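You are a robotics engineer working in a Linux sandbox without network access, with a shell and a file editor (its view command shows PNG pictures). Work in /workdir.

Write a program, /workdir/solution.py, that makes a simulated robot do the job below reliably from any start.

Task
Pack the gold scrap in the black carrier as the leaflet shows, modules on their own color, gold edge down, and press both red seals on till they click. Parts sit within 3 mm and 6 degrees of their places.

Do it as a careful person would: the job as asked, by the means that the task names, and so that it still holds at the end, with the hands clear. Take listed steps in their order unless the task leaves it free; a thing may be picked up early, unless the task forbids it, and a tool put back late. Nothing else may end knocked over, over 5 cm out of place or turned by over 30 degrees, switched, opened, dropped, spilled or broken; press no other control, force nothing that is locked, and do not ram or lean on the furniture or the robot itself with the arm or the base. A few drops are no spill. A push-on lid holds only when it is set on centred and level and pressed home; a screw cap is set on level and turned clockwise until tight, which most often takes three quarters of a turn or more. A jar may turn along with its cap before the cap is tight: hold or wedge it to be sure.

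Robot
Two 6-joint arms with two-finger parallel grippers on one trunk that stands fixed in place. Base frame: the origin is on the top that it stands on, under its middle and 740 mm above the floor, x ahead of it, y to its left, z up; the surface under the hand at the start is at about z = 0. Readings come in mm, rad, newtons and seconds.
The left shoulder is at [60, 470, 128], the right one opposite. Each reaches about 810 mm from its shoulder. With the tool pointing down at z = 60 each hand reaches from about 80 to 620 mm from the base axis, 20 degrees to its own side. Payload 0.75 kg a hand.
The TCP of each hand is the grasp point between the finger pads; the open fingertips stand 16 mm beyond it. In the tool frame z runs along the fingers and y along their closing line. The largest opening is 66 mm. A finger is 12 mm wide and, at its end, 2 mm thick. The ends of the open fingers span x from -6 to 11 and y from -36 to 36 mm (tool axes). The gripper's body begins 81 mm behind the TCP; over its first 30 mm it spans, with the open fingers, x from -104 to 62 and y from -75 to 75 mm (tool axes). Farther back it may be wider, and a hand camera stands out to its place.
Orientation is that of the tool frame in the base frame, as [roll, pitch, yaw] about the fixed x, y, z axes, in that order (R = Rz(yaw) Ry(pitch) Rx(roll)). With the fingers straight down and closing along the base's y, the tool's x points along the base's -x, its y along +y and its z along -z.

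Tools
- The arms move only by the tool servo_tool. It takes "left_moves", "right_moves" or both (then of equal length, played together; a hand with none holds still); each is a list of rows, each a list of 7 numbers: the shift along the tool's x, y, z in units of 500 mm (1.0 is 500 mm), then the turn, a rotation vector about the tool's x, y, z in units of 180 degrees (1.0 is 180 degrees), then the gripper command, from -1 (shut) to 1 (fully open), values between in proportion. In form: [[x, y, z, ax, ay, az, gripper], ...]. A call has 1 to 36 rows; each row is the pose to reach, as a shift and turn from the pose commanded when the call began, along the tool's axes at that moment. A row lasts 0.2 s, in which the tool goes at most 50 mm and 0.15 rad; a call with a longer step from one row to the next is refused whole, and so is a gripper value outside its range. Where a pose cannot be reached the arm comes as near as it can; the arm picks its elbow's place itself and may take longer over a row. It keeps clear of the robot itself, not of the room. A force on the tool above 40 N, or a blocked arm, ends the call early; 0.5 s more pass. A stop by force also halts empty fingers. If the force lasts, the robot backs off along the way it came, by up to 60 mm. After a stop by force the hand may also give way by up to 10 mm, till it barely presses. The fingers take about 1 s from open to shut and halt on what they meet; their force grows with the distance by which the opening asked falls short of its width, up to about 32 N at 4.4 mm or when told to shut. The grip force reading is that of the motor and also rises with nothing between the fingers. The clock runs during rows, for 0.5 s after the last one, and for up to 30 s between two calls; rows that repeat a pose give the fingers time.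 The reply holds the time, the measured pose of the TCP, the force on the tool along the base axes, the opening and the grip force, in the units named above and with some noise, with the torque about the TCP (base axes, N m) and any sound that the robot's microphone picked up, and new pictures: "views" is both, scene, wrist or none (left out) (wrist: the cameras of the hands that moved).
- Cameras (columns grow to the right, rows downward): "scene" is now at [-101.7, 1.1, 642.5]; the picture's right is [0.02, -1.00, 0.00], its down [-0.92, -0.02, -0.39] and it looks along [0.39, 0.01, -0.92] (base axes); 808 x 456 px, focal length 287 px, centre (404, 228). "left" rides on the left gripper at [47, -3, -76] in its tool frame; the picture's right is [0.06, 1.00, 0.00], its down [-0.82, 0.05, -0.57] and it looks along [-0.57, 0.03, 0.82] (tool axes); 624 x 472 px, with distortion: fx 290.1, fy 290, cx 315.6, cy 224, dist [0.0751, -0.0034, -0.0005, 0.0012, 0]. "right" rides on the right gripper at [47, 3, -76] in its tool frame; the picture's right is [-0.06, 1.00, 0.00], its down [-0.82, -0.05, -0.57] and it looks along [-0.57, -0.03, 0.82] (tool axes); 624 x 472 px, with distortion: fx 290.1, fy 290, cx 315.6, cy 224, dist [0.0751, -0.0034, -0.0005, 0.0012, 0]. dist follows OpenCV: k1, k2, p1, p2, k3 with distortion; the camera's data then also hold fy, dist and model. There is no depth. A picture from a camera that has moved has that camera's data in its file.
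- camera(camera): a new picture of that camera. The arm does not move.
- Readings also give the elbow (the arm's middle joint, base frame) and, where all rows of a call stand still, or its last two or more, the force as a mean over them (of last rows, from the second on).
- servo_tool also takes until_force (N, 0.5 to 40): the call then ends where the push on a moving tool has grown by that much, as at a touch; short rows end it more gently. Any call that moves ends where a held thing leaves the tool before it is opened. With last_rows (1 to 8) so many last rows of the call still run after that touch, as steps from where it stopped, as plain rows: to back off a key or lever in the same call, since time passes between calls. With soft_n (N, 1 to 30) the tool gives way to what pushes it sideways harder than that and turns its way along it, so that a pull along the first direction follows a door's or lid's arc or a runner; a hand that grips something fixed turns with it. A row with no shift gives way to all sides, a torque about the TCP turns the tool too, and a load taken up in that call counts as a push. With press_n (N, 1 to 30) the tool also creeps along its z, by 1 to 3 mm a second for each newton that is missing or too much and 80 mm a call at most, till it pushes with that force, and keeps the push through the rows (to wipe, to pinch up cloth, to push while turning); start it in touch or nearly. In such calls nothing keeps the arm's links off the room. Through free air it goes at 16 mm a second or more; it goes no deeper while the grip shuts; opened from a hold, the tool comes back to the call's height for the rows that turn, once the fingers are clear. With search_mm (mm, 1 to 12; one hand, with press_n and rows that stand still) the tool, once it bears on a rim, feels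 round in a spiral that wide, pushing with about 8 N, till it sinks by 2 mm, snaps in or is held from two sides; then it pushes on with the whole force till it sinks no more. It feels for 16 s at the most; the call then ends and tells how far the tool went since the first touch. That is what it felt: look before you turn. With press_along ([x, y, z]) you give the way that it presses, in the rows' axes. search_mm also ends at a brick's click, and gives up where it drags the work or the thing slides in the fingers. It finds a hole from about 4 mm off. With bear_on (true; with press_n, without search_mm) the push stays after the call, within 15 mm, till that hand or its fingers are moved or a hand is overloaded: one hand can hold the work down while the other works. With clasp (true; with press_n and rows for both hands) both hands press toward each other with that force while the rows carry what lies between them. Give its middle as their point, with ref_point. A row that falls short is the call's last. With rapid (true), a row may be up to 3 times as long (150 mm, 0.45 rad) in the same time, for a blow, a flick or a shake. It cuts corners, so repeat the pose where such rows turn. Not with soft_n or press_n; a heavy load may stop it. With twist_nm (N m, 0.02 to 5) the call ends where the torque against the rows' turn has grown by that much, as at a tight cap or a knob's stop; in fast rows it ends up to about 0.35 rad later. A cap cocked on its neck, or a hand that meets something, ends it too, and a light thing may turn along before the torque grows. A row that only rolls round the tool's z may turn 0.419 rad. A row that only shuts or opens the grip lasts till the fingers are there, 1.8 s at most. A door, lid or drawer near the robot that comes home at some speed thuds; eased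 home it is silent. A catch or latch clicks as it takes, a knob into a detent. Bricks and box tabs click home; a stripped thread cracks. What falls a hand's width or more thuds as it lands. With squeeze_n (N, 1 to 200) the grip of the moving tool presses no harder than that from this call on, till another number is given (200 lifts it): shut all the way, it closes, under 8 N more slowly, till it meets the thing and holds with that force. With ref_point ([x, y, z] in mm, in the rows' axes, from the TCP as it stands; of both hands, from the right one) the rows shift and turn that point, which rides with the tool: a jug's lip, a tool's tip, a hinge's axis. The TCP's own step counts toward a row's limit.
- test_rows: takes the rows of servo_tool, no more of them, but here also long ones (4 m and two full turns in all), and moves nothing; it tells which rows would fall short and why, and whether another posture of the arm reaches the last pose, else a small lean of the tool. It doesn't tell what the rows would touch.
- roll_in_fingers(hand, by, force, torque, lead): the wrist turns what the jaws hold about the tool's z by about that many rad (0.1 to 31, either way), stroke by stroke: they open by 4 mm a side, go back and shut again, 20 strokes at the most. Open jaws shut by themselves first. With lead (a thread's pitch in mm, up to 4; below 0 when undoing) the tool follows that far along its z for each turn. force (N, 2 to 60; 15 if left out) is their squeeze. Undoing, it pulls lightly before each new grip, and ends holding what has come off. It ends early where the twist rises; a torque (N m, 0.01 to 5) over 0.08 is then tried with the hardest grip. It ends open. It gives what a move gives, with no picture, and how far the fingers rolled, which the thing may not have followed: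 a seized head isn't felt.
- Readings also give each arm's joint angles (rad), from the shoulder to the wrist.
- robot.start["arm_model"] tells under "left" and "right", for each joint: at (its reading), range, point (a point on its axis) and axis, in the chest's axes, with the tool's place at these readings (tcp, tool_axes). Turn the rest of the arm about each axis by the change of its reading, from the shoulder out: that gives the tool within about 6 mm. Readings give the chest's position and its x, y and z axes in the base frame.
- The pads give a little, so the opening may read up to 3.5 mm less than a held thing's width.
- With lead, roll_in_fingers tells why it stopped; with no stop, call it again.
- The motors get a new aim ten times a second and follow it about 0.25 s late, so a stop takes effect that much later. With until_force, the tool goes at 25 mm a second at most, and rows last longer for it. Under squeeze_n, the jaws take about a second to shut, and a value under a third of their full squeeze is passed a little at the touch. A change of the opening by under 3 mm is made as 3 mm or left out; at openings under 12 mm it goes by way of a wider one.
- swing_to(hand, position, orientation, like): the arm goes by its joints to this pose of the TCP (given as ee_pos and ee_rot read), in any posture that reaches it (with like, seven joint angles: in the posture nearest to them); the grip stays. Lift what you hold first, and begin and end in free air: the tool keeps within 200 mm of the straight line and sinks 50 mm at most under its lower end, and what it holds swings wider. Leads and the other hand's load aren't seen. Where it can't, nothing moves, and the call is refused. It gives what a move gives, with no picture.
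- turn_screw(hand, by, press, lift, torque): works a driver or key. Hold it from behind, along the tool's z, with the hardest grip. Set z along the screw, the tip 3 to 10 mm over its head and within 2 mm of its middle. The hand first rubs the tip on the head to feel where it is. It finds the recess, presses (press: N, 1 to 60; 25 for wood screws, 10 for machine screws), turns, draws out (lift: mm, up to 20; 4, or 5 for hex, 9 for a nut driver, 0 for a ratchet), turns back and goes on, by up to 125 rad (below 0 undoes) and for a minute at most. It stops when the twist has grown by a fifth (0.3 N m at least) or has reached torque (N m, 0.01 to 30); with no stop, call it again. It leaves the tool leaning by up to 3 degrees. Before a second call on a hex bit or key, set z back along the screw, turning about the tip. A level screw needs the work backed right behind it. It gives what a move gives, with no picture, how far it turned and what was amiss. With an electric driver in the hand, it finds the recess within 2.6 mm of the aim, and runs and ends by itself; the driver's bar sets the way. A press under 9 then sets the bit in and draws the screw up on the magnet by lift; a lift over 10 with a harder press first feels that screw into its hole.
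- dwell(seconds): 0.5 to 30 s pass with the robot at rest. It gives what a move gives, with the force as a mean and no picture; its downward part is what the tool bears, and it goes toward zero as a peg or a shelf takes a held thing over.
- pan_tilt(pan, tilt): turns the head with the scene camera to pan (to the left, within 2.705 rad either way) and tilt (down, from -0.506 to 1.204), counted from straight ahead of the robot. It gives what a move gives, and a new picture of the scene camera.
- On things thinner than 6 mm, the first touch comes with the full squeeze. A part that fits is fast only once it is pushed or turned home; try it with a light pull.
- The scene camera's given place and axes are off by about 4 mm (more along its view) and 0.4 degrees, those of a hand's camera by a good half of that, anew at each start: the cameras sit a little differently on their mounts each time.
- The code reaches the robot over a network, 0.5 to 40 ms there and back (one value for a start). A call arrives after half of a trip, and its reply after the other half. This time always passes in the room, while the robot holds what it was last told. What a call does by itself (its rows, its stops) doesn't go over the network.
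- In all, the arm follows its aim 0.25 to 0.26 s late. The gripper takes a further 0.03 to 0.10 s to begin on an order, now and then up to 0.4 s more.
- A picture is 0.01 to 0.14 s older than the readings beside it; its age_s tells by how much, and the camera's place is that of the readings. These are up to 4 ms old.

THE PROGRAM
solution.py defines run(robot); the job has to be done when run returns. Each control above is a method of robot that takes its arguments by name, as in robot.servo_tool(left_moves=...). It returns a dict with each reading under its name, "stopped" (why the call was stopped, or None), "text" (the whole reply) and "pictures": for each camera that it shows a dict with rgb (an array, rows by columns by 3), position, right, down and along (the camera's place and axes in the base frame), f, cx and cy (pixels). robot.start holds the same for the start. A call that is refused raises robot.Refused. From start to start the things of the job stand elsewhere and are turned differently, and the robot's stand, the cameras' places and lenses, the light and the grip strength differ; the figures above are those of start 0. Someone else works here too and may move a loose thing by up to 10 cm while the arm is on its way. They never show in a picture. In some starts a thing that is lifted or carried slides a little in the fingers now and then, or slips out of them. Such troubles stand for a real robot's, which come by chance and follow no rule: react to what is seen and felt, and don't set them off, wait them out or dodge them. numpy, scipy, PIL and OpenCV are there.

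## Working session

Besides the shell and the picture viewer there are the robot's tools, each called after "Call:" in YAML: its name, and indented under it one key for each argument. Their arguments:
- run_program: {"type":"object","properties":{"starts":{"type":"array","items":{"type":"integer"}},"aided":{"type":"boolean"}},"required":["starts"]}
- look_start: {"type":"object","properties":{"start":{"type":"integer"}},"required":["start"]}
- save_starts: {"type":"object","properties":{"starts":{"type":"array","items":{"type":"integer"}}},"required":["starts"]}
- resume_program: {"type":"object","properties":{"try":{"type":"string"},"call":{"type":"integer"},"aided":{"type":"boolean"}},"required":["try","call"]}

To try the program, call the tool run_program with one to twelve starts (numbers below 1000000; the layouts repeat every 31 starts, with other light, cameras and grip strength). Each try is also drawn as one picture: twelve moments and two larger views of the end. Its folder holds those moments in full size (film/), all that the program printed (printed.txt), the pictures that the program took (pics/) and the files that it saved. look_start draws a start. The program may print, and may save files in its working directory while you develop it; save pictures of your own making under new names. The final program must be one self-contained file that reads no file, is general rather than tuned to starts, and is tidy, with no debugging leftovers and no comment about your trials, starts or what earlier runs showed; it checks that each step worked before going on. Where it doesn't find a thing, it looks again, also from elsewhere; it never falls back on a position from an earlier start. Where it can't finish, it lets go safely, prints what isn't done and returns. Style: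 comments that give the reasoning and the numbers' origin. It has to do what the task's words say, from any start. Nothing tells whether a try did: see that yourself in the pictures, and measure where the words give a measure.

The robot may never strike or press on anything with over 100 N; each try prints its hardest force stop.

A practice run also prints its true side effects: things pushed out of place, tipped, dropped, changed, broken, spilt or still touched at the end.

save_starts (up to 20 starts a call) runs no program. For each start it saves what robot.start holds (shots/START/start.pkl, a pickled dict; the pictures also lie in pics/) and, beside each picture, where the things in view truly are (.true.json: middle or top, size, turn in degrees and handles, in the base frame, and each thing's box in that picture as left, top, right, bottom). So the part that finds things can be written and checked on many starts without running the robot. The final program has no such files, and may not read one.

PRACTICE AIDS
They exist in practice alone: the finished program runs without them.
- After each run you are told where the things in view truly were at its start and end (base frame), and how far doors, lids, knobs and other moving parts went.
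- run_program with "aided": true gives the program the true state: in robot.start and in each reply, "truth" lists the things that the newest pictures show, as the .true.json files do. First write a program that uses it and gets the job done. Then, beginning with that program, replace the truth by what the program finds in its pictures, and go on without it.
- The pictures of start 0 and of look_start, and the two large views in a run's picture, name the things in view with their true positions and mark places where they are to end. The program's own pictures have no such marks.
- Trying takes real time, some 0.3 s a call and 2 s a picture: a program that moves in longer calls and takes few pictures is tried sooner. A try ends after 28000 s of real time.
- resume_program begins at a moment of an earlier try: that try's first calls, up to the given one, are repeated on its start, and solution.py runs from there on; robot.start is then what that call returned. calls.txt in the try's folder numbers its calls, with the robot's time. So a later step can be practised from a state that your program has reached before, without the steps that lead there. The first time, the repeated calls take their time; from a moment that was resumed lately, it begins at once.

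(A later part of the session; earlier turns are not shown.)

```bash
cd /workdir && cat src/s3b_hunt.py src/s4_arms.py
```

```text
class Hunt:
    """The search, in several pictures at once, for a thing that may have fallen and may lie anyhow."""
    CELL, SIZE = 4.0, np.array([71, 71, 24])        # a grid over 28 x 28 x 9 cm

    def __init__(self, thing, others, middle, fallen):
        self.thing, self.shape, self.others, self.views = thing, thing.shape, others, []
        self.twins = twins(thing, others)
        # The least height of its upright axis.  A chip may lean on its block from the start, but only a fall
        # turns a thing over, and a module cannot come to rest on its top edge.
        self.least_upright = 0.8 if thing.kind == "lid" else 0.5 if not fallen else -0.7 if thing.kind in MODULES else -1.1
        self.corner = np.r_[middle[:2] - self.CELL * (self.SIZE[:2] // 2), max(0, middle[2] - 25)]
        self.cells = self.corner + self.CELL * np.indices(self.SIZE).reshape(3, -1).T
        self.colour = np.zeros(len(self.cells))     # for each cell, the pictures' votes that the thing is there
        self.random = np.random.default_rng(0)
        self.rows = self.shape.samples[::len(self.shape.samples) // 300 + 1]
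        self.aspects = unit(self.random.normal(size=(200, 3)))      # from each, the body hides some of its edges
        self.exposed = ~np.array([hidden(self.rows[:, :3], 1e3 * way, self.shape.boxes, -0.4) for way in self.aspects])

    def cell(self, points):
        index = np.clip(np.round((points - self.corner) / self.CELL).astype(int), 0, self.SIZE - 1)
        return index @ (self.SIZE[1] * self.SIZE[2], self.SIZE[2], 1)

    def add(self, view):
        """Take in a picture.  It has no vote where known things hide a cell or account for the colour."""
        eye, seen = view.world()[:3, 3], np.ones(len(self.cells), bool)
        for other in self.others:
            back = inv(other.world())
            seen &= ~hidden(apply(back, self.cells), apply(back, eye), other.shape.boxes, -0.5)
        stripes = [(t.world(), np.array([SLOT_X[1 + 3 * MODULES.index(self.thing.kind)], 0, FLOOR, 27, 51, 0]))
                   for t in self.others if t.kind == "carrier" and self.thing.kind in MODULES]
        unclaimed = view.without(bodies(self.twins) + stripes).free
        likeness = [view.likeness(view.logs(0.7), colour, self.shape.spread) for colour in self.shape.core_colours]
        likeness = cv2.GaussianBlur(np.max(likeness, 0), (0, 0), 2)
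        uv = view.project(apply(inv(view.world()), self.cells))
        self.colour += seen * view.sample((np.minimum(2 * likeness, 1) - 0.4) * unclaimed, uv, cv2.BORDER_CONSTANT)
        self.views.append((view, seen))

    def densest(self):
        """The place, low over the table, with the most of the thing's colour; None if there is hardly any."""
        votes = gaussian_filter(np.maximum(self.colour, 0).reshape(self.SIZE), 1.5).ravel() * (self.cells[:, 2] < self.corner[2] + 30)
        return self.cells[votes.argmax()] if votes.max() > 0.2 * len(self.views) else None

    def colour_merit(self, poses):
        return self.colour[self.cell(apply_each(poses, self.shape.core))].mean(1) / len(self.views)

    def gold_merit(self, poses):
        """A module's outline is the same upside down: how much more golden its contacts are than its top."""
        total = np.zeros(len(poses))
        for view, _ in self.views if self.thing.kind in MODULES else ():
            low, high = (view.project(apply_each(inv(view.world()) @ poses, np.linspace((-55, 0, z), (55, 0, z), 6)))
                         for z in (3, MODULE_HEIGHT - 3))
            excess = (view.sample(view.logs(0.7), low) - view.sample(view.logs(0.7), high)) @ GOLD
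            total += np.clip(excess / 0.4, -1, 1).mean(1)
        return total / len(self.views)

    def edge_merit(self, poses, blur):
        """How much of the outline, in each of these poses, lies on edges in the pictures."""
        rows, total = self.rows, np.zeros(len(poses))
        line = rows[:, 18].astype(int)
        weight = np.bincount(line)[line] ** -0.5
        for view, seen in self.views:
            back, logs = inv(view.world()), view.logs(blur)
            eyes = np.einsum("nji,nj->ni", poses[:, :3, :3], view.world()[:3, 3] - poses[:, :3, 3])
            first, second = (eyes @ rows[:, i:i + 3].T > (rows[:, :3] * rows[:, i:i + 3]).sum(1) for i in (6, 9))
            n, k = ((first != second) & self.exposed[(eyes @ self.aspects.T).argmax(1)]).nonzero()
            points, along, out = (np.einsum("nij,nj->ni", poses[n, :3, :3], rows[k, i:i + 3]) for i in (0, 3, 12))
            points += poses[n, :3, 3]
            uv = view.project(apply(back, points))
            along, out = (view.project(apply(back, points + 0.05 * d)) - uv for d in (along, out))
            normal = unit(np.c_[along[:, 1], -along[:, 0]])
            step = 1.5 * blur * normal * np.sign((out * normal).sum(1))[:, None]
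            fall = ((view.sample(logs, uv - step) - view.sample(logs, uv + step)) * rows[k, 15:18]).sum(1)
            shows = seen[self.cell(points)] * view.sample(view.free, uv, cv2.BORDER_CONSTANT)
            total += np.bincount(n, (np.clip(fall / 0.3, 0, 1) - CHANCE) * shows * weight[k], len(poses))
        return total / len(self.views)

    def possible(self, poses):
        """Whether these poses keep the thing above the table and out of its twins."""
        box = self.shape.boxes[0]
        allowed = (apply_each(poses, box[:3] + box[3:] * CUBE)[..., 2].min(1) > -5) & (poses[:, 2, 2] > self.least_upright)
        for twin in self.twins:
            core = apply_each(inv(twin.world()) @ poses, self.shape.core)
            allowed &= (abs(core - box[:3]) < box[3:] + 2).all(2).mean(1) < 0.3
        return allowed

    def mutated(self, poses, sigma, leaps=0.0):
        """Shifted and turned by about sigma mm; a share of them leap to where they look much alike."""
        box, count, random = self.shape.boxes[int(self.thing.kind == "lid")], len(poses), self.random  # the lid: its handle
        lever = np.sqrt((box[3:] ** 2).sum() - box[3:] ** 2)
        d = sigma * random.normal(size=(count, 6)) * (random.random((count, 6)) < 0.6) / np.r_[1, 1, 1, lever]
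        leap = random.random(count) < leaps
        d[leap, 0] += PITCH * random.integers(-1, 2, leap.sum()) * (self.thing.kind in MODULES)
        d[leap, 3] += np.pi * random.choice([0, 0, 1, 1, 0.5, -0.5, 0.2, -0.2], leap.sum())
        return poses @ turned_about(Rotation.from_rotvec(d[:, 3:]), box[:3], box[:3] + d[:, :3])

    def evolve(self, poses, merit, sigma, children, keep, leaps=0.0):
        """Each pose gives way to its best mutation; the best of these are kept, but no two alike."""
        brood = np.concatenate([poses] + [self.mutated(poses, sigma, leaps) for _ in range(children)])
        scores = np.where(self.possible(brood), merit(brood), -np.inf).reshape(children + 1, -1)
        poses = brood.reshape(children + 1, -1, 4, 4)[scores.argmax(0), np.arange(len(poses))]
        order = np.argsort(-scores.max(0))[:np.isfinite(scores.max(0)).sum()]
        marks = apply_each(poses[order], [(0, 0, 0), (0, 0, 20), (self.shape.extent * (self.shape.period > 90), 0, 0)])
        return poses[order[np.sort(np.unique(np.round(marks / 7), axis=0, return_index=True)[1])[:keep]]]

    def search(self, last):
        """The likeliest poses: from where the colour is, or from under its last pose, to where the edges fit."""
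        count, random, core = 100000, self.random, self.shape.core
        odds = np.maximum(self.colour, 0.01) ** 4
        poses = turned_about(Rotation.random(count, random), core[random.integers(0, len(core), count)],
                             self.cells[random.choice(len(odds), count, p=odds / odds.sum())])
        for sigma, children, keep in ((0, 0, 5000), (6, 12, 2500), (3, 12, 1200)):
            poses = self.evolve(poses, self.colour_merit, sigma, children, keep)
        below = np.array([raised(flattened(last), height) for height in np.linspace(0, 40, 1500)])
        poses = np.concatenate([poses, self.mutated(below, 7)])
        for blur, sigma, children, keep in ((3, 4, 6, 600), (3, 3, 12, 300), (2.2, 2.5, 20, 150), (1.6, 2, 30, 80),
                                            (1.6, 1.4, 40, 40), (1.1, 1, 60, 20), (1.1, 0.6, 80, 10), (0.8, 0.4, 100, 4)):
            poses = self.evolve(poses, lambda P: self.edge_merit(P, blur) + 4 * self.colour_merit(P)
                                + 3 * self.gold_merit(P), sigma, children, keep, 0.3)
        return poses

    def refined(self, kalman, T, doubt):
        """(evidence, share of its outline that is found, pose, filter) of a fit to all the pictures."""
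        trial, fits = Filter(kalman), []
        trial.forget(self.thing.block, doubt)
        self.thing.base, self.thing.parent = T, None
        for view, _ in self.views:
            fits.append(Fit(trial, view, self.thing, self.others))
            trial.accept(fits[-1])
        share = sum(fit.hits for fit in fits) / (sum(fit.expected for fit in fits) + 30)
        T = self.thing.local(trial.x)
        evidence = np.mean([fit.evidence - fit.surprise / 10 for fit in fits]) + 2 * self.gold_merit(T[None])[0]
        return evidence, share, T, trial

    def settled(self, T):
        """A pose that is level, or on the table, as far as the cameras can tell is made exactly so; its doubt."""
        if self.thing.kind == "bar" and T[2, 2] < 0:        # it is the same upside down
            T = T @ shift(z=BAR_HEIGHT) @ turn(0, np.pi)
        if self.shape.period == 1:      # a round one: any side of it may be called the lowest
            T = T @ turn(2, np.arctan2(T[2, 1], T[2, 0]))
        box, axis = self.shape.boxes[0], abs(T[2, :3]).argmax()
        upward = T[:3, axis] * np.sign(T[2, axis])
        level = turned_about(Rotation.from_rotvec([np.cross(upward, UP)]), *[apply(T, box[:3])] * 2)[0] @ T
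        corners = box[:3] + box[3:] * CUBE
        if abs(apply(level, corners) - apply(T, corners))[:, 2].max() > 2:
            return T, ASKEW
        lowest = apply(level, self.shape.surface())[:, 2].min()
        return (raised(level, -lowest), np.minimum(ASKEW, RESTING)) if lowest < 2.5 else (level, np.minimum(ASKEW, LEVEL))

    def conclude(self, kalman, last):
        """Place the thing where the pictures agree on it; whether they do."""
        evidence, share, T, _ = max((self.refined(kalman, T, ASKEW) for T in self.search(last)), key=lambda r: r[0])
        if share + evidence / 10 < 0.63:        # a wrong pose finds up to half of its outline, on faint edges
            self.thing.put(last, ASKEW)
            return False
        trial = self.refined(kalman, *self.settled(T))[3]
        kalman.x, kalman.P = trial.x, trial.P
        return True
# ----------------------------------------------------------------------------
# The arms
# ----------------------------------------------------------------------------
JOINT_ERROR = np.full(6, 0.025)     # readings are off by up to 6 degrees in all, anew at each start
PLAY = np.array([1.0, 1.0, 1.0, 0.004, 0.004, 0.004])       # flex and backlash, which vary with posture
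MOUNT_ERROR = np.array([2, 2, 2, 0.003, 0.003, 0.003])
SAG = np.array([0, 0.012, 0.008, 0, 0, 0])                  # shoulder and elbow rest below their aim
# Friction lets each joint stop anywhere within some 4 to 10 mrad of its aim.  Swung out by
# more than twice that and brought back, it always comes from one side and stops repeatably.
SWING = np.array([0.018, 0, 0, 0.025, 0.025, 0.03])
SLACK = np.array([0.004, 0.016, 0.013, 0, 0, 0])            # how far an aim must go back to reverse a joint
ROW_SHIFT, ROW_TURN, ROWS = 40.0, 0.11, 18                  # well inside servo_tool's limits


class Trouble(Exception):
    """A step did not work; it may be tried again."""


class Collision(Trouble):
    """An arm has run into something."""


@functools.lru_cache(16)
def gripper_balls(width):
    """The gripper as balls (x, y, z, radius) in the tool frame; the radii include some leeway."""
    balls = [(x, y, -93, 24) for x in (-16, 16) for y in range(-60, 61, 20)]                 # rail
    balls += [(48, 0, -81, 21)]                                                              # camera
    balls += [(x, y, z, 24) for x, z in ((-60, -130), (-96, -121)) for y in (-17, 17)]       # bracket
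    balls += [(0, 0, z, 50) for z in (-135, -170, -205)]                                     # wrist
    for height in (0, 3, 6, 10, 14, 19, 25, 32, 40, 50, 62, 76):   # the fingers taper to their tips
        half, thick, radius = min(5 + 0.4 * height, 29), min(2 + 0.435 * height, 26), 0.03 * height
        balls += [(TIP[0] + x, side * (width / 2 + y), TIP[2] - height, radius) for side in (-1, 1)
                  for x in np.linspace(-half, half, 4 if height < 12 else 6) for y in (0, thick)]
    return np.array(balls, float)


def gripper_shape(width):
    """The gripper as boxes, for what it hides from the other hand's camera."""
    s = Shape()
    s.box(0, 0, 34, 76, -108, -78)
    s.box(0, 0, 45, 45, -200, -108)
    for low, high in zip((0, 6, 13, 22, 35, 53), (6, 13, 22, 35, 53, 94)):
        half, thick = min(5 + 0.4 * high, 29), min(2 + 0.435 * high, 26)
        for side in (-1, 1):
            s.box(TIP[0], side * (width + thick - 1) / 2, half, (thick + 1) / 2, TIP[2] - high, TIP[2] - low)
    return s


def moved_balls(T, balls):
    return np.c_[apply(T, balls[:, :3]), balls[:, 3]]


def arm_balls(shoulder, q):
    """Upper arm and forearm, which are about 70 mm thick."""
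    upper = shift(*shoulder) @ turn(2, q[0]) @ turn(1, q[1])
    elbow = apply(upper, UPPER_ARM)
    wrist = apply(upper @ shift(*UPPER_ARM) @ turn(1, q[2]), [0, 0, FOREARM])
    return np.c_[np.vstack([np.linspace(shoulder, elbow, 6)[3:], np.linspace(elbow, wrist, 6)[1:]]), np.full(8, 52)]


def strain(q):
    """How awkward a posture is: infinite beyond the joints' ranges, high with the arm stretched."""
    room = np.minimum(q - JOINT_MIN, JOINT_MAX - q)
    if room.min() < 0:
        return np.inf
    return (np.maximum(0, 1 - room / [0.2, 0.2, 0.6, 0.2, 0.2, 0.2]) ** 2) @ [2, 2, 6, 2, 2, 2]


class Arm:
    """One arm.  Poses are true ones; joint angles and aim are in terms of the readings."""

    def __init__(self, start, call, kalman, side):
        self.call, self.kalman, self.side = call, kalman, side
        self.shoulder = np.add(start["chest position"], start["arm_model"][side]["point"][1])
        self.offsets, self.play, self.mount_error = kalman.add(JOINT_ERROR), kalman.add(PLAY), kalman.add(MOUNT_ERROR)
        self.q = None
        self.read(start)
        self.aim = forward(self.shoulder, self.q)
        self.mount = inv(self.aim) @ camera_pose(start["pictures"][side])
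        self.fingers = Thing(kalman, "fingers", EYE, FIXED, self)
        self.opening, self.lead, self.held, self.grasp = OPEN, -SAG, None, None
        self.parked = self.calibrated = False

    def read(self, reply):
        rot = Rotation.from_euler("xyz", reply[self.side + "_ee_rot"]).as_matrix()
        self.locate(pose(rot, reply[self.side + "_ee_pos"]))
        self.width, self.reply = reply[self.side + "_width"], reply
        self.shape = gripper_shape(self.width)

    def locate(self, reading):
        q = inverse(self.shoulder, reading)
        if self.q is not None:
            self.kalman.forget(self.play, PLAY, 0.99 * np.exp(-norm(q - self.q) / 0.5))
        self.q = q

    def world(self, x=None):
        x = self.kalman.x if x is None else x
        return nudged(forward(self.shoulder, self.q + x[self.offsets]), x[self.play])

    def unknowns(self):
        return np.r_[self.offsets, self.play]

    def camera_mount(self, x=None):
        return self.mount @ nudged(EYE, (self.kalman.x if x is None else x)[self.mount_error])

    def joints(self, T):
        """What the joints read with the tool truly at T."""
        return inverse(self.shoulder, nudged(T, -self.kalman.x[self.play])) - self.kalman.x[self.offsets]

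    def balls(self, q, gripper):
        true = q + self.kalman.x[self.offsets]
        return np.vstack([moved_balls(forward(self.shoulder, true), gripper), arm_balls(self.shoulder, true)])

    def work_space(self, T):
        """The room that the arm takes up as it works at T and above."""
        return np.vstack([self.balls(self.joints(raised(T, height)), gripper_balls(OPEN)) for height in (0, 45, 90)])

    def send(self, aims, **options):
        """One servo_tool call through these aims; returns what was amiss, if anything."""
        steps = [inv(self.aim) @ T for T in aims]
        rows = [[*(D[:3, 3] / 500), *(rotvec(D) / np.pi), 2 * self.opening / OPEN - 1] for D in steps]
        self.call("servo_tool", **{self.side + "_moves": np.array(rows).tolist()}, **options)
        self.aim, self.parked = aims[-1], False
        if self.reply["stopped"] or "press_n" in options:       # the robot then holds the place where it stands
            self.aim = forward(self.shoulder, self.q)
        return self.reply["stopped"] or "".join(re.findall(".* leant on .*", self.reply["text"]))

    def follow(self, path, **options):
        """Move through these joint readings, in as many rows as it takes."""
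        q, aims = inverse(self.shoulder, self.aim), []
        for goal in path:
            goal = np.clip(goal + self.lead, JOINT_MIN - 0.03, JOINT_MAX + 0.03)
            ends = [forward(self.shoulder, p) for p in np.linspace(q, goal, 5)]
            steps = np.array([gap(a, b) for a, b in zip(ends, ends[1:])])
            count = int(4 * max(norm(steps[:, :3]).max() / ROW_SHIFT, norm(steps[:, 3:]).max() / ROW_TURN)) + 1
            aims += [forward(self.shoulder, p) for p in np.linspace(q, goal, count + 1)[1:]]
            q = goal
        for i in range(0, len(aims), ROWS):
            stopped = self.send(aims[i:i + ROWS], **options)
            if stopped:
                raise (Trouble if "left the tool" in stopped else Collision)(f"the {self.side} arm was stopped: {stopped}")

    def glide(self, start, goal, step=3.0):
        """The joint path along a straight line, in rows of step mm."""
        d = gap(goal, start)
        count = int(np.ceil(max(norm(d[:3]), 100 * norm(d[3:])) / step - 1e-6))
        return [self.joints(nudged(start, d * (i + 1) / count)) for i in range(count)]

    def grip(self, opening):
        self.opening = min(opening, OPEN)
        self.send([self.aim])

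    def approach(self, T, away, onward=()):
        """Back off from T, swing every joint to one side, come in slowly and go on along a joint path."""
        far, near = self.joints(shift(*(40 * away)) @ T), shift(*(12 * away)) @ T
        back = [self.joints(shift(*(18 * away)) @ T)] if norm(gap(self.world(), T)[:3]) < 15 else []
        self.follow(back + [far, far + SWING, far + SWING, far, self.joints(near), self.joints(near)]
                    + self.glide(near, T) + list(onward))

    def learn(self, T, gain):
        """Where the joints stop short of T this time, they will the next: lead them by as much."""
        self.lead = self.lead + gain * np.clip(self.joints(T) - self.q, -0.02, 0.02)

    def back_off(self, away, distance):
        """Leave in a straight line the way it came, taking up the joints' slack at once."""
        path = self.glide(self.world(), shift(*(distance * away)) @ self.world(), 10)
        slack = SLACK * np.clip((path[1] - self.q) / 0.01, -1, 1)
        self.follow([q + slack for q in path])

    def press_down(self, force):
        """Press straight down for 2.4 s: the soft arm needs two to build up the force."""
        self.send([self.aim] * 12, press_n=force, press_along=(self.world()[:3, :3].T @ -UP).tolist())

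    def joint_readings(self, q):
        """All seven joints as the robot counts them: the third is fixed, the left arm is mirrored."""
        sign = -1 if self.side == "left" else 1
        return [sign * q[0], q[1], 0.0, q[2], sign * q[3], q[4], sign * q[5]]

    def park_pose(self):
        """Above the arm's own base, where it hides nothing on the table from the scene camera."""
        side = np.sign(self.shoulder[1])
        return shift(self.shoulder[0], self.shoulder[1], 260) @ turn(2, 0.3 * side) @ shift(190) @ DOWN

    def swing(self, T):
        angles = Rotation.from_matrix(T[:3, :3]).as_euler("xyz")
        self.call("swing_to", hand=self.side, position=T[:3, 3].tolist(), orientation=angles.tolist(),
                  like=np.array(self.joint_readings(inverse(self.shoulder, T))).tolist())
        self.aim = forward(self.shoulder, self.q) if self.reply["stopped"] else T


class Obstacles:
    """The table, the things' boxes and the robot's own parts."""

    def __init__(self, placed_boxes, balls=np.zeros((0, 4))):
        self.balls = balls
        self.rot = np.concatenate([np.tile(T[:3, :3], (len(boxes), 1, 1)) for T, boxes in placed_boxes])
        self.middle = np.vstack([apply(T, boxes[:, :3]) for T, boxes in placed_boxes])
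        self.half = np.vstack([boxes[:, 3:] for _, boxes in placed_boxes])

    def clearance(self, balls, enough=20.0):
        points, radii = balls[:, :3], balls[:, 3]
        least = min(enough, (points[:, 2] - radii).min())
        reach = np.einsum("nij,nj->ni", abs(self.rot), self.half) + enough
        near = (abs(points[:, None] - self.middle) < reach + radii[:, None, None]).all(2)
        i, n = near.nonzero()
        if len(i):
            out = abs(np.einsum("kij,ki->kj", self.rot[n], points[i] - self.middle[n])) - self.half[n]
            least = min(least, (norm(np.maximum(out, 0)) + np.minimum(out.max(1), 0) - radii[i]).min())
        if len(self.balls):
            least = min(least, ball_clearance(balls, self.balls))
        return least


def ball_clearance(a, b):
    return (cdist(a[:, :3], b[:, :3]) - a[:, 3:] - b[:, 3]).min()
```

```bash
cd /workdir && cat src/s5_cell.py
```

```text
# ----------------------------------------------------------------------------
# The work cell: what is where, and how to move among it
# ----------------------------------------------------------------------------
HEAD_ERROR = np.array([4, 4, 6, 0.008, 0.008, 0.008])       # 4 mm and 0.4 degrees, as specified
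HEAD_TILT = 1.15                                            # shows the table from the trunk to its far edge
STANDING = np.array([2, 2, 0.2, 0.008, 0.008, 0.02])         # a module can lean in its slot


class Cell:
    def __init__(self, robot):
        self.robot, self.kalman = robot, Filter()
        self.arms = [Arm(robot.start, self.call, self.kalman, side) for side in ("left", "right")]
        self.head_error = self.kalman.add(HEAD_ERROR)
        self.view_errors = [self.kalman.add(PLAY) for _ in range(5)]    # of the pictures of one hunt
        self.things, self.carrier, self.clicked = [], None, False
        stand = Shape()
        for half, top in ((54, 45), (40, 110), (32, 700)):      # the trunk: foot, joint and post
            stand.box(0, 0, half, half, 0, top)
        for arm in self.arms:
            stand.box(*arm.shoulder[:2], 100, 100, 0, 25)
            stand.box(*arm.shoulder[:2], 60, 60, 0, 170)
        self.fixtures = [(EYE, stand.boxes)]

    def call(self, control, **arguments):
        """Use one of the robot's controls.  Both arms are read each time: an idle one creeps by millimetres."""
        try:
            reply = getattr(self.robot, control)(**arguments)
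        except self.robot.Refused as refusal:
            raise Trouble(f"the robot refuses: {refusal}") from refusal
        for arm in self.arms:
            arm.read(reply)
        for sound in re.findall("snap|click|pop", " ".join(re.findall("heard.*", reply["text"]))):
            self.clicked = sound != "pop"       # a seal pops as it is pulled off
        return reply

    def other(self, arm):
        return self.arms[arm is self.arms[0]]

    def all(self, kind):
        return [t for t in self.things if t.kind == kind]

    def obstacles(self, without=(), beside=None):
        """Everything that is not in a hand; beside an arm, the other arm and its load as well."""
        placed = [(t.world(), t.shape.boxes) for t in self.things
                  if t not in without and (beside is None or t is not beside.held) and (t is self.carrier or not t.lost)]
        if beside is None:
            return Obstacles(self.fixtures + placed)
        other = self.other(beside)
        return Obstacles(self.fixtures + placed, other.balls(other.q, gripper_balls(other.width)))

    # -- moving ---------------------------------------------------------------
    def make_room(self, arm, T):
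        """Send the other arm away if it is idle and stands near where this one is to work."""
        other = self.other(arm)
        if not other.held and ball_clearance(arm.work_space(T), other.balls(other.q, gripper_balls(OPEN))) < 15:
            self.park(other)

    def way(self, arm, T):
        """The plainest way to T that keeps clear of everything: (mm to spare, joint path)."""
        gripper = gripper_balls(max(arm.width, arm.opening))
        if arm.held:
            load = apply(arm.held.local(), arm.held.shape.surface(arm.held.shape.extent / 14 + 3))
            gripper = np.vstack([gripper, np.c_[load, np.zeros(len(load))]])
        obstacles, start, goal = self.obstacles(beside=arm), arm.world(), arm.joints(T)

        def clearance(q):
            return obstacles.clearance(arm.balls(q, gripper))

        # Things may have been moved since they were seen, so a long way is at least as high as any of them.
        levels = (0 if norm(gap(T, start)[:3]) < 80 else 125, 170, 240)
        fold, stretch = np.array([0, -0.3, 0.2, 0, 0.1, 0]), np.array([0, 0.4, -0.7, 0, 0.3, 0])
        random, best = np.random.default_rng(0), (-np.inf, None)
        detours = list(itertools.product(levels, [0.5], (0 * fold, fold, stretch, 2 * fold, 2 * stretch)))
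        detours += [(random.choice(levels), random.uniform(0, 1, 6), size * random.normal(size=6))
                    for size in np.linspace(0.1, 0.6, 250)]     # each joint moves early or late, and swerves
        for level, share, swerve in detours:
            a, b = (np.clip(arm.joints(raised(P, max(0, level - P[2, 3]))), JOINT_MIN, JOINT_MAX) for P in (start, T))
            path = [arm.q, a, np.clip(a + share * (b - a) + swerve, JOINT_MIN, JOINT_MAX), b, goal]
            if forward(arm.shoulder, path[2])[2, 3] < level - 40:
                continue
            steps = np.vstack([np.linspace(p, q, int(abs(q - p).max() / 0.03) + 2) for p, q in zip(path, path[1:])])
            # Near either end the way need only be as free as that end is.
            ends = [(q, clearance(q)) for q in (arm.q, goal)] + [(q, max(3, clearance(q))) for q in (a, b)]
            need = np.minimum(18, np.min([free - 2 + 80 * norm(steps - q) for q, free in ends], 0))
            spare = np.inf
            for i in random.permutation(len(steps)):
                spare = min(spare, clearance(steps[i]) - need[i])
                if spare <= best[0]:
                    break
            if spare > best[0]:
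                best = (spare, [q for p, q in zip(path, path[1:]) if norm(q - p) > 1e-3])
            if spare >= 0:
                break
        return best

    def travel(self, arm, T, yielding=False):
        other = self.other(arm)
        spare, path = self.way(arm, T)
        if spare < 0 and not (yielding or other.parked or other.held and other.world()[2, 3] < 150):
            with contextlib.suppress(Trouble):
                self.park(other, yielding=True)
            spare, path = self.way(arm, T)
        if spare < -12:
            raise Trouble(f"the {arm.side} arm has no free way")
        arm.follow(path + path[-1:] * 2)        # the last two rows let the arm come to rest

    def park(self, arm, yielding=False):
        if not arm.parked:
            self.travel(arm, arm.park_pose(), yielding)
            arm.swing(arm.park_pose())      # an absolute pose, so the aim is known exactly again
            arm.parked = True

    # -- looking --------------------------------------------------------------
    def look(self, arm):
        picture = self.robot.camera(camera=arm.side)["pictures"][arm.side]
        arm.locate(camera_pose(picture) @ inv(arm.mount))
        view = View(picture, lambda x=None: arm.world(x) @ arm.camera_mount(x),
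                    np.r_[arm.unknowns(), arm.mount_error], [self.other(arm)])
        if not arm.calibrated and arm.width > OPEN - 1:
            fit = Fit(self.kalman, view, arm.fingers, [])
            if fit.share > 0.6:
                self.kalman.accept(fit)
        view.mask_fingers(arm.camera_mount(), max(arm.width, 0))
        return view

    def overview(self, pan=0.0):
        """A picture from the head, with the hands out of the way."""
        for arm in self.arms:
            self.park(arm)
        picture = self.call("pan_tilt", pan=pan, tilt=HEAD_TILT)["pictures"]["scene"]
        given = camera_pose(picture)
        return View(picture, lambda x=None: given @ nudged(EYE, (self.kalman.x if x is None else x)[self.head_error]),
                    self.head_error)

    def viewpoint(self, point, distances, arms, cost, busy=None):
        """The cheapest (arm, pose) with the point in sight above the fingers; None if there is none."""
        options, gripper = [], gripper_balls(OPEN)
        obstacles, screens = self.obstacles(), self.obstacles(without=[arm.held for arm in self.arms])
        for arm, distance in itertools.product(arms, distances):
            sight = shift(0.3 * distance - 47, 0, 76 - 0.95 * distance)     # 17 degrees off the tool's axis
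            for heading, lean in itertools.product(np.arange(0, 360, 20) * DEG, np.array([0, 15, 30, 45]) * DEG):
                T = shift(*point) @ turn(2, heading) @ DOWN @ turn(1, -lean) @ sight
                q = arm.joints(T)
                options.append((strain(q) + 0.3 * norm(q - arm.q) + arm.parked + cost(T @ arm.mount), arm, T))
        for _, arm, T in sorted((o for o in options if o[0] < np.inf), key=lambda option: option[0]):
            balls, ray = arm.balls(arm.joints(T), gripper), np.linspace(apply(T, arm.mount[:3, 3]), point, 30)[:-8]
            if (obstacles.clearance(balls) >= 15 and screens.clearance(np.c_[ray, np.zeros(22)]) > 0
                    and (busy is None or ball_clearance(balls, busy) >= 20)):
                return arm, T
        return None

    def look_at(self, point, distance, arms=None, unlike=(), slant=0.0):
        """A picture of the point from about slant off the upright, and well away from these earlier camera poses."""
        def cost(camera):
            ray = unit(camera[:3, 3] - point)
            apart = np.array([norm(unit(P[:3, 3] - point) - ray) for P in unlike])
            if (apart < 0.35).any() or any(norm(rotvec(inv(P) @ camera)) < 0.7 for P in unlike):
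                return np.inf
            return 2 * abs(np.arccos(ray[2]) - slant) + 4 * slant * np.exp(-2 * apart ** 2).sum()

        found = self.viewpoint(point, [distance], arms or [arm for arm in self.arms if not arm.held], cost)
        if not found:
            raise Trouble("no hand camera can get a view of the place")
        arm, T = found
        if not self.other(arm).held:
            self.park(self.other(arm))
        arm.opening = OPEN
        self.travel(arm, T)
        return self.look(arm)

    def track(self, view, thing, doubt=PUSHED, enough=0.5, guess=None):
        """Refine a thing that may have moved by doubt: whether it was seen, or None if it is out of sight."""
        fit = Fit(self.kalman, view, thing, self.things)
        seen = fit.share > min(enough, 0.45)    # shadows swallow edges, and chance does not put them where expected
        if fit.share < 0.9 and doubt is not None:
            loosened, moved = self.refit(view, thing, doubt, guess)
            if moved.evidence > fit.evidence + 0.15 * abs(fit.evidence) + 0.4 and moved.share > enough:
                self.kalman.P, fit, seen = loosened.P, moved, True
        if seen:
            self.kalman.accept(fit)
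        return None if fit.expected < 12 else seen

    def refit(self, view, thing, doubt, guess):
        """The filter and the fit on the assumption that the thing has moved by about doubt."""
        loosened, aliases = Filter(self.kalman), []
        loosened.loosen(thing.block, doubt)
        if thing.kind in MODULES:
            facing = abs(unit(view.world()[:3, 3] - thing.centre()) @ thing.world()[:3, 1]) > 0.5
            if facing or not isinstance(thing.parent, Arm):     # edge on, the fingers hide a held one's end
                loosened.loosen(thing.block, np.r_[12 * thing.local()[:3, 0], 0, 0, 0][None])
            if facing:      # the row of packages also fits when it is shifted by one or two
                aliases = [shift(k * PITCH) for k in (-2, -1, 1, 2)]
        fits = [Fit(loosened, view, thing, self.things, guess)]
        T = view.world() @ fits[0].relative(fits[0].x)
        fits += [Fit(loosened, view, thing, self.things, T @ alias) for alias in aliases]
        return loosened, max(fits, key=lambda fit: fit.evidence - fit.surprise / 10)

    def known(self, besides):
        return [t for t in self.things if besides not in (t, t.parent) and not t.lost]

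    def candidates(self, view, thing):
        """Rough poses at which the thing may stand upright in a picture from the head."""
        shape, height = thing.shape, PEDESTAL_TOP * (thing.kind in CHIP_HALF)
        if thing in self.things and shape.extent > 100:     # moved by 10 cm at most
            yield align(view, shape, flattened(thing.world()), 125, 45)[1]
        reach, tried = max(8, 0.55 * shape.blob), []
        for seed in seeds(view, shape, height + shape.anchor[2], self.known(thing)):
            if len(tried) < 8 and all(norm(seed - earlier) > 0.7 * reach for earlier in tried):
                tried.append(seed)
                yield align(view, shape, shift(*(seed - shape.anchor)), reach, shape.period / 2)[1]

    def detect(self, view, thing, enough=0.55):
        """Seek an upright thing of this kind that is not yet accounted for, and place the thing there."""
        others = self.known(thing)
        alike = twins(thing, others)
        taken = Obstacles(self.fixtures + [(t.world(), t.shape.boxes) for t in others])
        best, before, eye = (enough, None), (thing.base, thing.parent), view.world()[:3, 3]
        doubt = LEVEL if thing.kind in CHIP_HALF else RESTING
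        for T in self.candidates(view.without(bodies(alike)), thing):
            trial = Filter(self.kalman)
            trial.forget(thing.block, doubt)
            thing.base, thing.parent = T, None
            fit = Fit(trial, view, thing, self.things)
            centre, X = thing.centre(fit.x), fit.relative(fit.x)
            twin = any(norm(np.cross(t.centre() - eye, unit(centre - eye))) < t.shape.boxes[0, 3:5].min() + 6 for t in alike)
            load = [(X @ t.local(), t.shape.boxes) for t in self.things if t.parent is thing]
            whole = len(view.outline(thing.shape, X, load, masked=False)[0])
            merit = min(fit.share, fit.hits / (0.6 * whole + 3))        # most of it must show
            if merit > best[0] and not twin and taken.clearance(np.array([[*centre[:2], max(centre[2], 1), 0]])) > 0.5:
                best = (merit, T)
            if best[0] > 0.85:
                break
        thing.base, thing.parent = before
        if best[1] is None:
            return False
        thing.put(best[1], doubt)
        self.kalman.accept(Fit(self.kalman, view, thing, self.things))
        return True

    def seen_from_head(self, thing, near):
        return any(self.detect(self.overview(pan), thing) for pan in (0, 0.35 * np.sign(near[1] + 1e-6)))

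    def views_round(self, spot, distance):
        """Pictures of spot(), from above and then from all sides, which stay valid when the arm moves on."""
        cameras = []
        for block in self.view_errors:
            view = self.look_at(spot(), distance, unlike=cameras, slant=0.7 * bool(cameras))
            if self.carrier and not self.carrier.lost:      # it tells where the camera really is
                self.track(view, self.carrier, PUSHED, 0.6)
            cameras.append(view.world())
            self.kalman.forget(block, PLAY)
            view.world = lambda x=None, T=cameras[-1], block=block: nudged(T, (self.kalman.x if x is None else x)[block])
            view.unknowns, view.hands = block, []
            yield view

    def hunt(self, thing, spot, hopeful):
        """Seek the thing round a spot; unless hopeful, only if the first picture shows some of its colour there."""
        middle = spot = np.r_[spot[:2], max(15, thing.shape.core[:, 2].mean())]
        hunt, last = Hunt(thing, self.known(thing), middle, thing in self.things), thing.world()
        with contextlib.suppress(Trouble):      # some spots are out of the cameras' reach
            for count, view in enumerate(self.views_round(lambda: spot, 210 + thing.shape.extent / 2), 1):
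                hunt.add(view)
                densest = hunt.densest()
                if densest is None and count == 1 and not hopeful:
                    break
                if densest is not None and thing.kind != "lid":     # the carrier is as black as the lid's handle
                    spot = densest
                if count >= 3 and hunt.conclude(self.kalman, last):
                    # At the edge of the pictures or of the grid, a thing is easily taken the wrong way round.
                    return norm((thing.centre() - middle)[:2]) < 100 or self.hunt(thing, thing.centre(), True)
        return False

    def spots(self, thing, near):
        """(spot, hopeful): where it was last, then where the head suspects it, then outward over the whole table."""
        if thing.kind == "lid" and self.seen_from_head(thing, near):
            yield thing.centre(), True
        if thing in self.things:
            yield near, True
        known = self.known(thing)
        suspects = seeds(self.overview().without(bodies(twins(thing, known))), thing.shape, 18, known)[:12]
        yield from zip(sorted(suspects, key=lambda spot: norm((spot - near)[:2]) > 250), (True, False, False, False))
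        grid = [np.array([x, y, 0.0]) for x in (110, 310, 510) for y in range(-500, 501, 200)]
        yield from ((spot, False) for spot in sorted(grid, key=lambda spot: norm(spot - near)))

    def find(self, thing, near):
        """Find a thing anew.  The carrier can only slide, and the head sees it well enough."""
        if not (self.seen_from_head(thing, near) if thing.kind == "carrier" else
                any(self.hunt(thing, *spot) for spot in self.spots(thing, near))):
            raise Trouble(f"the {thing.kind} is nowhere to be seen")
        thing.lost = False
        if thing not in self.things:
            self.things.append(thing)

    # -- the first survey -----------------------------------------------------
    def survey_table(self):
        view, missing = self.overview(), []
        for kind, count in {"carrier": 1, "leaflet": 1, "rack": 1, "lid": 1, "bar": 1, "seal": 2, "large chip": 2}.items():
            for _ in range(count - len(self.all(kind))):
                thing = Thing(self.kalman, kind, EYE)
                found = self.detect(view, thing, 0.45)
                (self.things if found else missing).append(thing)
        for thing in missing:
            if thing.kind != "leaflet":
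                self.find(thing, TABLE_MIDDLE)
            elif self.seen_from_head(thing, TABLE_MIDDLE):      # it matters only as an obstacle
                self.things.append(thing)
        self.carrier = self.all("carrier")[0]

    def calibrate(self, arm):
        """Two views of the carrier tell most of what this arm's readings are off by."""
        seen = []
        for radius in (60, 20, 20, 20):
            view = self.look_at(self.carrier.world()[:3, 3], 300, [arm], seen)
            guess = align(view, self.carrier.shape, self.carrier.world(), radius, 10)[1]
            if self.track(view, self.carrier, PUSHED, 0.7, guess):
                seen.append(view.world())
            else:
                self.find(self.carrier, self.carrier.world()[:3, 3])
            if len(seen) == 2:
                arm.calibrated = True
                return
        raise Trouble(f"the {arm.side} camera does not see the carrier")

    def survey_rack(self):
        rack, seen = self.all("rack")[0], []
        for _ in range(3):
            view = self.look_at(rack.world()[:3, 3], 220, unlike=seen)
            seen.append(view.world())
            self.track(view, rack, PUSHED, 0.3)
            for y in RACK_Y:
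                T = rack.world() @ shift(0, y, RACK_FLOOR)
                if all(norm(t.world()[:3, 3] - T[:3, 3]) > 12 for t in self.things if t.kind in MODULES):
                    score, T, kind = max(((*align(view, SHAPES[kind], T, 8, 3), kind) for kind in MODULES),
                                         key=lambda option: option[0])
                    T = T @ shift(-(inv(rack.world()) @ T)[0, 3])       # it stands in the rack's middle
                    module = Thing(self.kalman, kind, T, STANDING)
                    if score > 0.25 and self.track(view, module, STANDING, 0.25):
                        self.things.append(module)
            if all(len(self.all(kind)) == 3 for kind in MODULES):
                break
        for kind in MODULES:    # one that is not in the rack is looked for when its turn comes
            for _ in range(3 - len(self.all(kind))):
                self.things.append(Thing(self.kalman, kind, rack.world()))
                self.things[-1].lost = True
        self.things.remove(rack)
        self.fixtures.append((rack.world(), rack.shape.boxes))

    def survey_chips(self):
        """The head sees the small chips poorly, but they wait among the large ones."""
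        for chip in self.all("large chip"):
            self.track(self.look_at(chip.centre(), 200), chip)
        while len(self.all("small chip")) < 2:
            self.find(Thing(self.kalman, "small chip", EYE), np.mean([t.centre() for t in self.all("large chip")], 0))
        for kind in CHIP_HALF:      # the foam blocks stay when the chips have left
            self.fixtures += [(shift(*t.world()[:2, 3]), np.array([[0, 0, 2, 40, 45, 2], [0, 0, 8, 11, 11, 7.5]]))
                              for t in self.all(kind)]
```

```bash
cd /workdir && cat src/s6_plan.py
```

```text
# ----------------------------------------------------------------------------
# Choosing arms and grasps
# ----------------------------------------------------------------------------
HOVER = 60.0                        # this far above a grasp or a seat, a load clears the carrier's posts
LEANS = np.arange(-50, 51, 10) * DEG       # the steepest serve only to turn a fallen thing over


class Grasp:
    """A pinch: the tool's pose in the thing's frame, and the opening before and after."""

    def __init__(self, tips, facing, lean, width, opening, cost=0.0, places=True):
        # Leaning lowers one corner of the 10 mm wide tips, so they are raised by as much.
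        self.T = shift(*tips) @ facing @ shift(z=-5 * abs(np.sin(lean))) @ turn(1, lean) @ shift(*-TIP)
        self.width, self.opening, self.cost = width, opening, cost + (lean / (25 * DEG)) ** 2
        self.places = places and abs(lean) < 45 * DEG       # whether the thing can be seated from this grasp
        self.on_rim = width < 5     # a module then shows its own hand's camera too little to be tracked


def side_grasps(places_x, depths, height):
    """For a long thing that has fallen on its side: across its height, to be passed to the other hand."""
    return [Grasp((x, side * depth, height / 2), turn(0, side * np.pi / 2) @ turn(2, half) @ DOWN, lean,
                  height, height + play, depths[0] - depth + 12 - play, places=False)
            for x, depth, side, half, lean, play
            in itertools.product(places_x, depths, (-1, 1), (0, np.pi), LEANS[1::2], (12, 7))]


@functools.lru_cache(None)
def grasps(kind):
    quarters, over = [turn(2, k * np.pi / 2) @ DOWN for k in range(4)], turn(0, np.pi)
    if kind in MODULES:
        # On the bare strip under the top edge, and off the middle: there the fingers miss the
        # posts, and the camera can see the near end.  Neighbours stand 20 mm apart.
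        return [Grasp((x, 0, MODULE_HEIGHT - 11), facing, lean, 3.0, 16, (abs(x) - 32) / 30, x * facing[0, 0] > 0)
                for x, facing, lean in itertools.product((-54, -44, -32, 32, 44, 54), quarters[::2], LEANS[1:-1])
                ] + side_grasps((-55, -30, 0, 30, 55), (3, 1, -1), MODULE_HEIGHT)
    if kind in CHIP_HALF:           # as deep as whatever the chip lies on allows; from below if it is upside down
        width = 2 * CHIP_HALF[kind]
        return [Grasp((0, 0, z), side @ facing, lean, width, width + play, cost + 11 - play, side is EYE)
                for z, side, cost in ((1.2, EYE, 0), (3.5, EYE, 3.5), (6.5, over, 0))
                for facing, lean, play in itertools.product(quarters, LEANS, (11, 6))]
    if kind == "seal":
        return [Grasp((0, 0, z), side @ turn(2, k * np.pi / 8) @ DOWN, lean, 2 * SEAL_RADIUS, 32, 0, side is EYE)
                for z, side in ((7.5, EYE), (9.5, over)) for k in range(16) for lean in LEANS]
    if kind == "bar":               # it is the same upside down
        return ([Grasp((x, 0, 4), facing, lean, 15.8, 34, abs(x) / 8) for x in (0, -40, 40) for facing in quarters[::2]
                 for lean in LEANS] + side_grasps((-50, 50), (4,), BAR_HEIGHT))
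    return [Grasp((0, 0, LID_TOP + 3), facing, lean, 18, 34) for facing in quarters[::2] for lean in LEANS]


def turned_copies(kind, T):
    """All the poses in which a thing looks the same as in T."""
    count = min(16, 360 // SHAPES[kind].period)
    return [T @ turn(2, 2 * np.pi * k / count) for k in range(count)]


def reach_cost(arm, T):
    return max(strain(arm.joints(T)), strain(arm.joints(raised(T, HOVER))))


def cheapest(options, extra, patience=20000):
    """The best of (cost, ...) options once a slow extra cost is added; None if all are infinite."""
    best = (np.inf, None)
    for option in sorted(options, key=lambda option: option[0])[:patience]:
        if option[0] >= best[0]:
            break
        cost = option[0] + extra(*option[1:])
        if cost < best[0]:
            best = (cost, *option[1:])
    return best if best[0] < np.inf else None


class Planner:
    """Ways to bring one thing from where it is to one of its goals."""

    def __init__(self, cell, thing):
        self.cell, self.thing, self.grasps = cell, thing, grasps(thing.kind)
        self.obstacles, self.surface = cell.obstacles(without=[thing]), thing.shape.surface(20)
        self.holds = [(0, arm, arm.grasp) for arm in cell.arms if arm.held is thing] or self.stances(thing.world())

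    def crowding(self, arm, T, grasp):
        """What it costs that the hand comes close to other things as it holds the thing in pose T.

        The models err on the safe side, so a slight overlap is a last resort rather than ruled out.
        """
        q = arm.joints(T @ grasp.T)
        wide, shut = (self.obstacles.clearance(arm.balls(q, gripper_balls(w))) for w in (grasp.opening, grasp.width))
        overlap = max(0.3 - wide, -shut)
        return np.inf if overlap > 3 else 3 * max(0, 1 - wide / 6) ** 2 + (overlap > 0) * (25 + 5 * overlap)

    def distrust(self, arm, T):
        """What has failed is apt to fail again, and so is anything within some 40 mm and 35 degrees of it."""
        return sum(5 * np.exp(-((gap(T, P) / np.repeat([40, 0.6], 3)) ** 2).sum())
                   for other, P in self.thing.shunned if other is arm)

    def stances(self, T):
        """(cost, arm, grasp) for each way to get at the thing in pose T, from no more than 60 degrees aside."""
        options = [(reach_cost(arm, T @ g.T) + g.cost + 0.3 * arm.parked, arm, g)
                   for g in self.grasps if (T @ g.T)[2, 2] < -0.5 for arm in self.cell.arms]
        options = [(cost + self.crowding(arm, T, g) + self.distrust(arm, T @ g.T), arm, g)
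                   for cost, arm, g in options if cost < np.inf]
        return [option for option in options if option[0] < np.inf]

    def direct(self, holds, goals):
        """(cost, arm, grasp, goal): the arm that picks the thing up also sets it down."""
        options = [(cost + reach_cost(arm, goal @ g.T), arm, g, goal) for cost, arm, g in holds if g.places for goal in goals]
        return cheapest(options, lambda arm, g, goal: self.crowding(arm, goal, g))

    def free_spots(self, apart):
        """Places on the table, so far apart, with room round the thing; those easiest for both arms first."""
        outline = self.thing.shape.surface(10)
        outline = np.c_[outline[:, :2], np.full(len(outline), 30), np.full(len(outline), 28)]
        low = outline - (0, 0, 27, 28)
        spots = [shift(x, y) @ turn(2, a) for x in range(100, 460, 20) for y in range(-500, 501, 20)
                 for a in (0, np.pi / 2)]
        spots = [T for T in spots if self.obstacles.clearance(moved_balls(T, outline)) > 0
                 and self.obstacles.clearance(moved_balls(T, low * (1.5, 1.5, 1, 1))) > 2]
        chosen = []
        for T in sorted(spots, key=lambda T: max(norm(T[:3, 3] - arm.shoulder) for arm in self.cell.arms)):
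            if all(norm(T[:3, 3] - P[:3, 3]) > apart or T[0, 0] != P[0, 0] and self.thing.shape.period > 90 for P in chosen):
                chosen.append(T)
        return chosen

    def relay(self, goals):
        """(cost, arm, grasp, spot): set it down on a free spot from which either arm can go on."""
        options = []
        for spot in self.free_spots(25)[:30]:
            first = self.direct(self.holds, turned_copies(self.thing.kind, spot))
            second = first and self.direct(self.stances(spot), goals)
            if second:
                options.append((first[0] + second[0], *first[1:]))
            if len(options) == 6:
                break
        return min(options, key=lambda option: option[0], default=None)

    def laid(self, grasp, lean):
        """(cost, pose) of the thing on the table under a tool that leans so: upright and low is best."""
        middle = self.thing.shape.boxes[0, :3]
        T = pose((DOWN @ turn(1, lean) @ inv(grasp.T))[:3, :3])
        T = shift(*-apply(T, middle)) @ T
        T = raised(T, -apply(T, self.surface)[:, 2].min())
        return 20 * np.arccos(np.clip(T[2, 2], -1, 1)) + apply(T, middle)[2] / 3, T

    def resting(self):
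        """(cost, arm, grasp, pose): onto a free spot, so that leaning the tool now and next time sets it upright."""
        # A long thing must lie along its spot; the others may face any way.
        headings = np.arange(0, 360, 180 if self.thing.shape.period > 90 else 30) * DEG
        spots = [spot @ turn(2, heading) for spot in self.free_spots(70)[:12] for heading in headings]

        @functools.lru_cache(None)
        def promise(grasp):
            return min(self.laid(grasp, lean)[0] for lean in LEANS)

        def placings(cost, arm, grasp, T):
            options = [(cost + reach_cost(arm, spot @ T @ grasp.T), arm, grasp, spot @ T) for spot in spots]
            options = [(cost + self.crowding(arm, P, grasp), arm, grasp, P) for cost, *_, P in options if cost < np.inf]
            return [option for option in options if option[0] < np.inf]

        def onward(arm, grasp, T):
            return min((cost + promise(g) for cost, _, g in self.stances(T)), default=200)

        ways = [(cost + extra, arm, grasp, T) for cost, arm, grasp in self.holds
                for extra, T in (self.laid(grasp, lean) for lean in LEANS)]
        ways = (placings(*way) for way in sorted(ways, key=lambda way: way[0])[:200])
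        options = sum(itertools.islice(filter(None, ways), 4), [])
        sample = np.random.default_rng(0).permutation(len(options))[:60]       # looking ahead is slow
        return cheapest([options[i] for i in sample], onward)

    def handover(self, goals):
        """(cost, giver, grasp, meeting pose, taker's grasp): pass the thing from hand to hand."""
        takes = [take for goal in goals for take in self.stances(goal) if take[2].places]
        # A taker that does not reach the goal can at least pass it back into a good grasp.
        takes += [(15 + g.cost, arm, g) for arm in self.cell.arms for g in self.grasps if g.places]

        @functools.lru_cache(None)
        def hand(grasp):
            return moved_balls(grasp.T, gripper_balls(grasp.opening))

        options = [(a + b, giver, give, take) for a, giver, give in sorted(self.holds, key=lambda hold: hold[0])[:80]
                   for b, taker, take in takes if taker is not giver and ball_clearance(hand(give), hand(take)) >= 14]
        best = cheapest(options, lambda *option: (self.meeting(*option) or [np.inf])[0], 500)
        return best and (*best[:3], self.meeting(*best[1:])[1], best[3])

    @functools.lru_cache(None)
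    def meeting(self, giver, give, take):
        """(cost, pose of the thing) at which both hands can hold it at ease, low over the table."""
        taker, options = self.cell.other(giver), []
        up = -unit(give.T[:3, 2] + take.T[:3, 2])
        level = pose(Rotation.align_vectors([[0, 0, 1]], [up])[0].as_matrix())
        for x, y, heading in itertools.product((190, 250, 310), (-60, 0, 60), np.arange(0, 360, 20) * DEG):
            T = shift(x, y, 85) @ turn(2, heading) @ level
            options.append((strain(giver.joints(raised(T @ give.T, 30))) + strain(taker.joints(raised(T @ take.T, 50))), T))

        def extra(T):
            a, b = (arm.balls(arm.joints(T @ g.T), gripper_balls(g.opening)) for arm, g in ((giver, give), (taker, take)))
            return 0 if min(ball_clearance(a, b), self.obstacles.clearance(np.vstack([a, b]))) >= 14 else np.inf
        return cheapest(options, extra)
```

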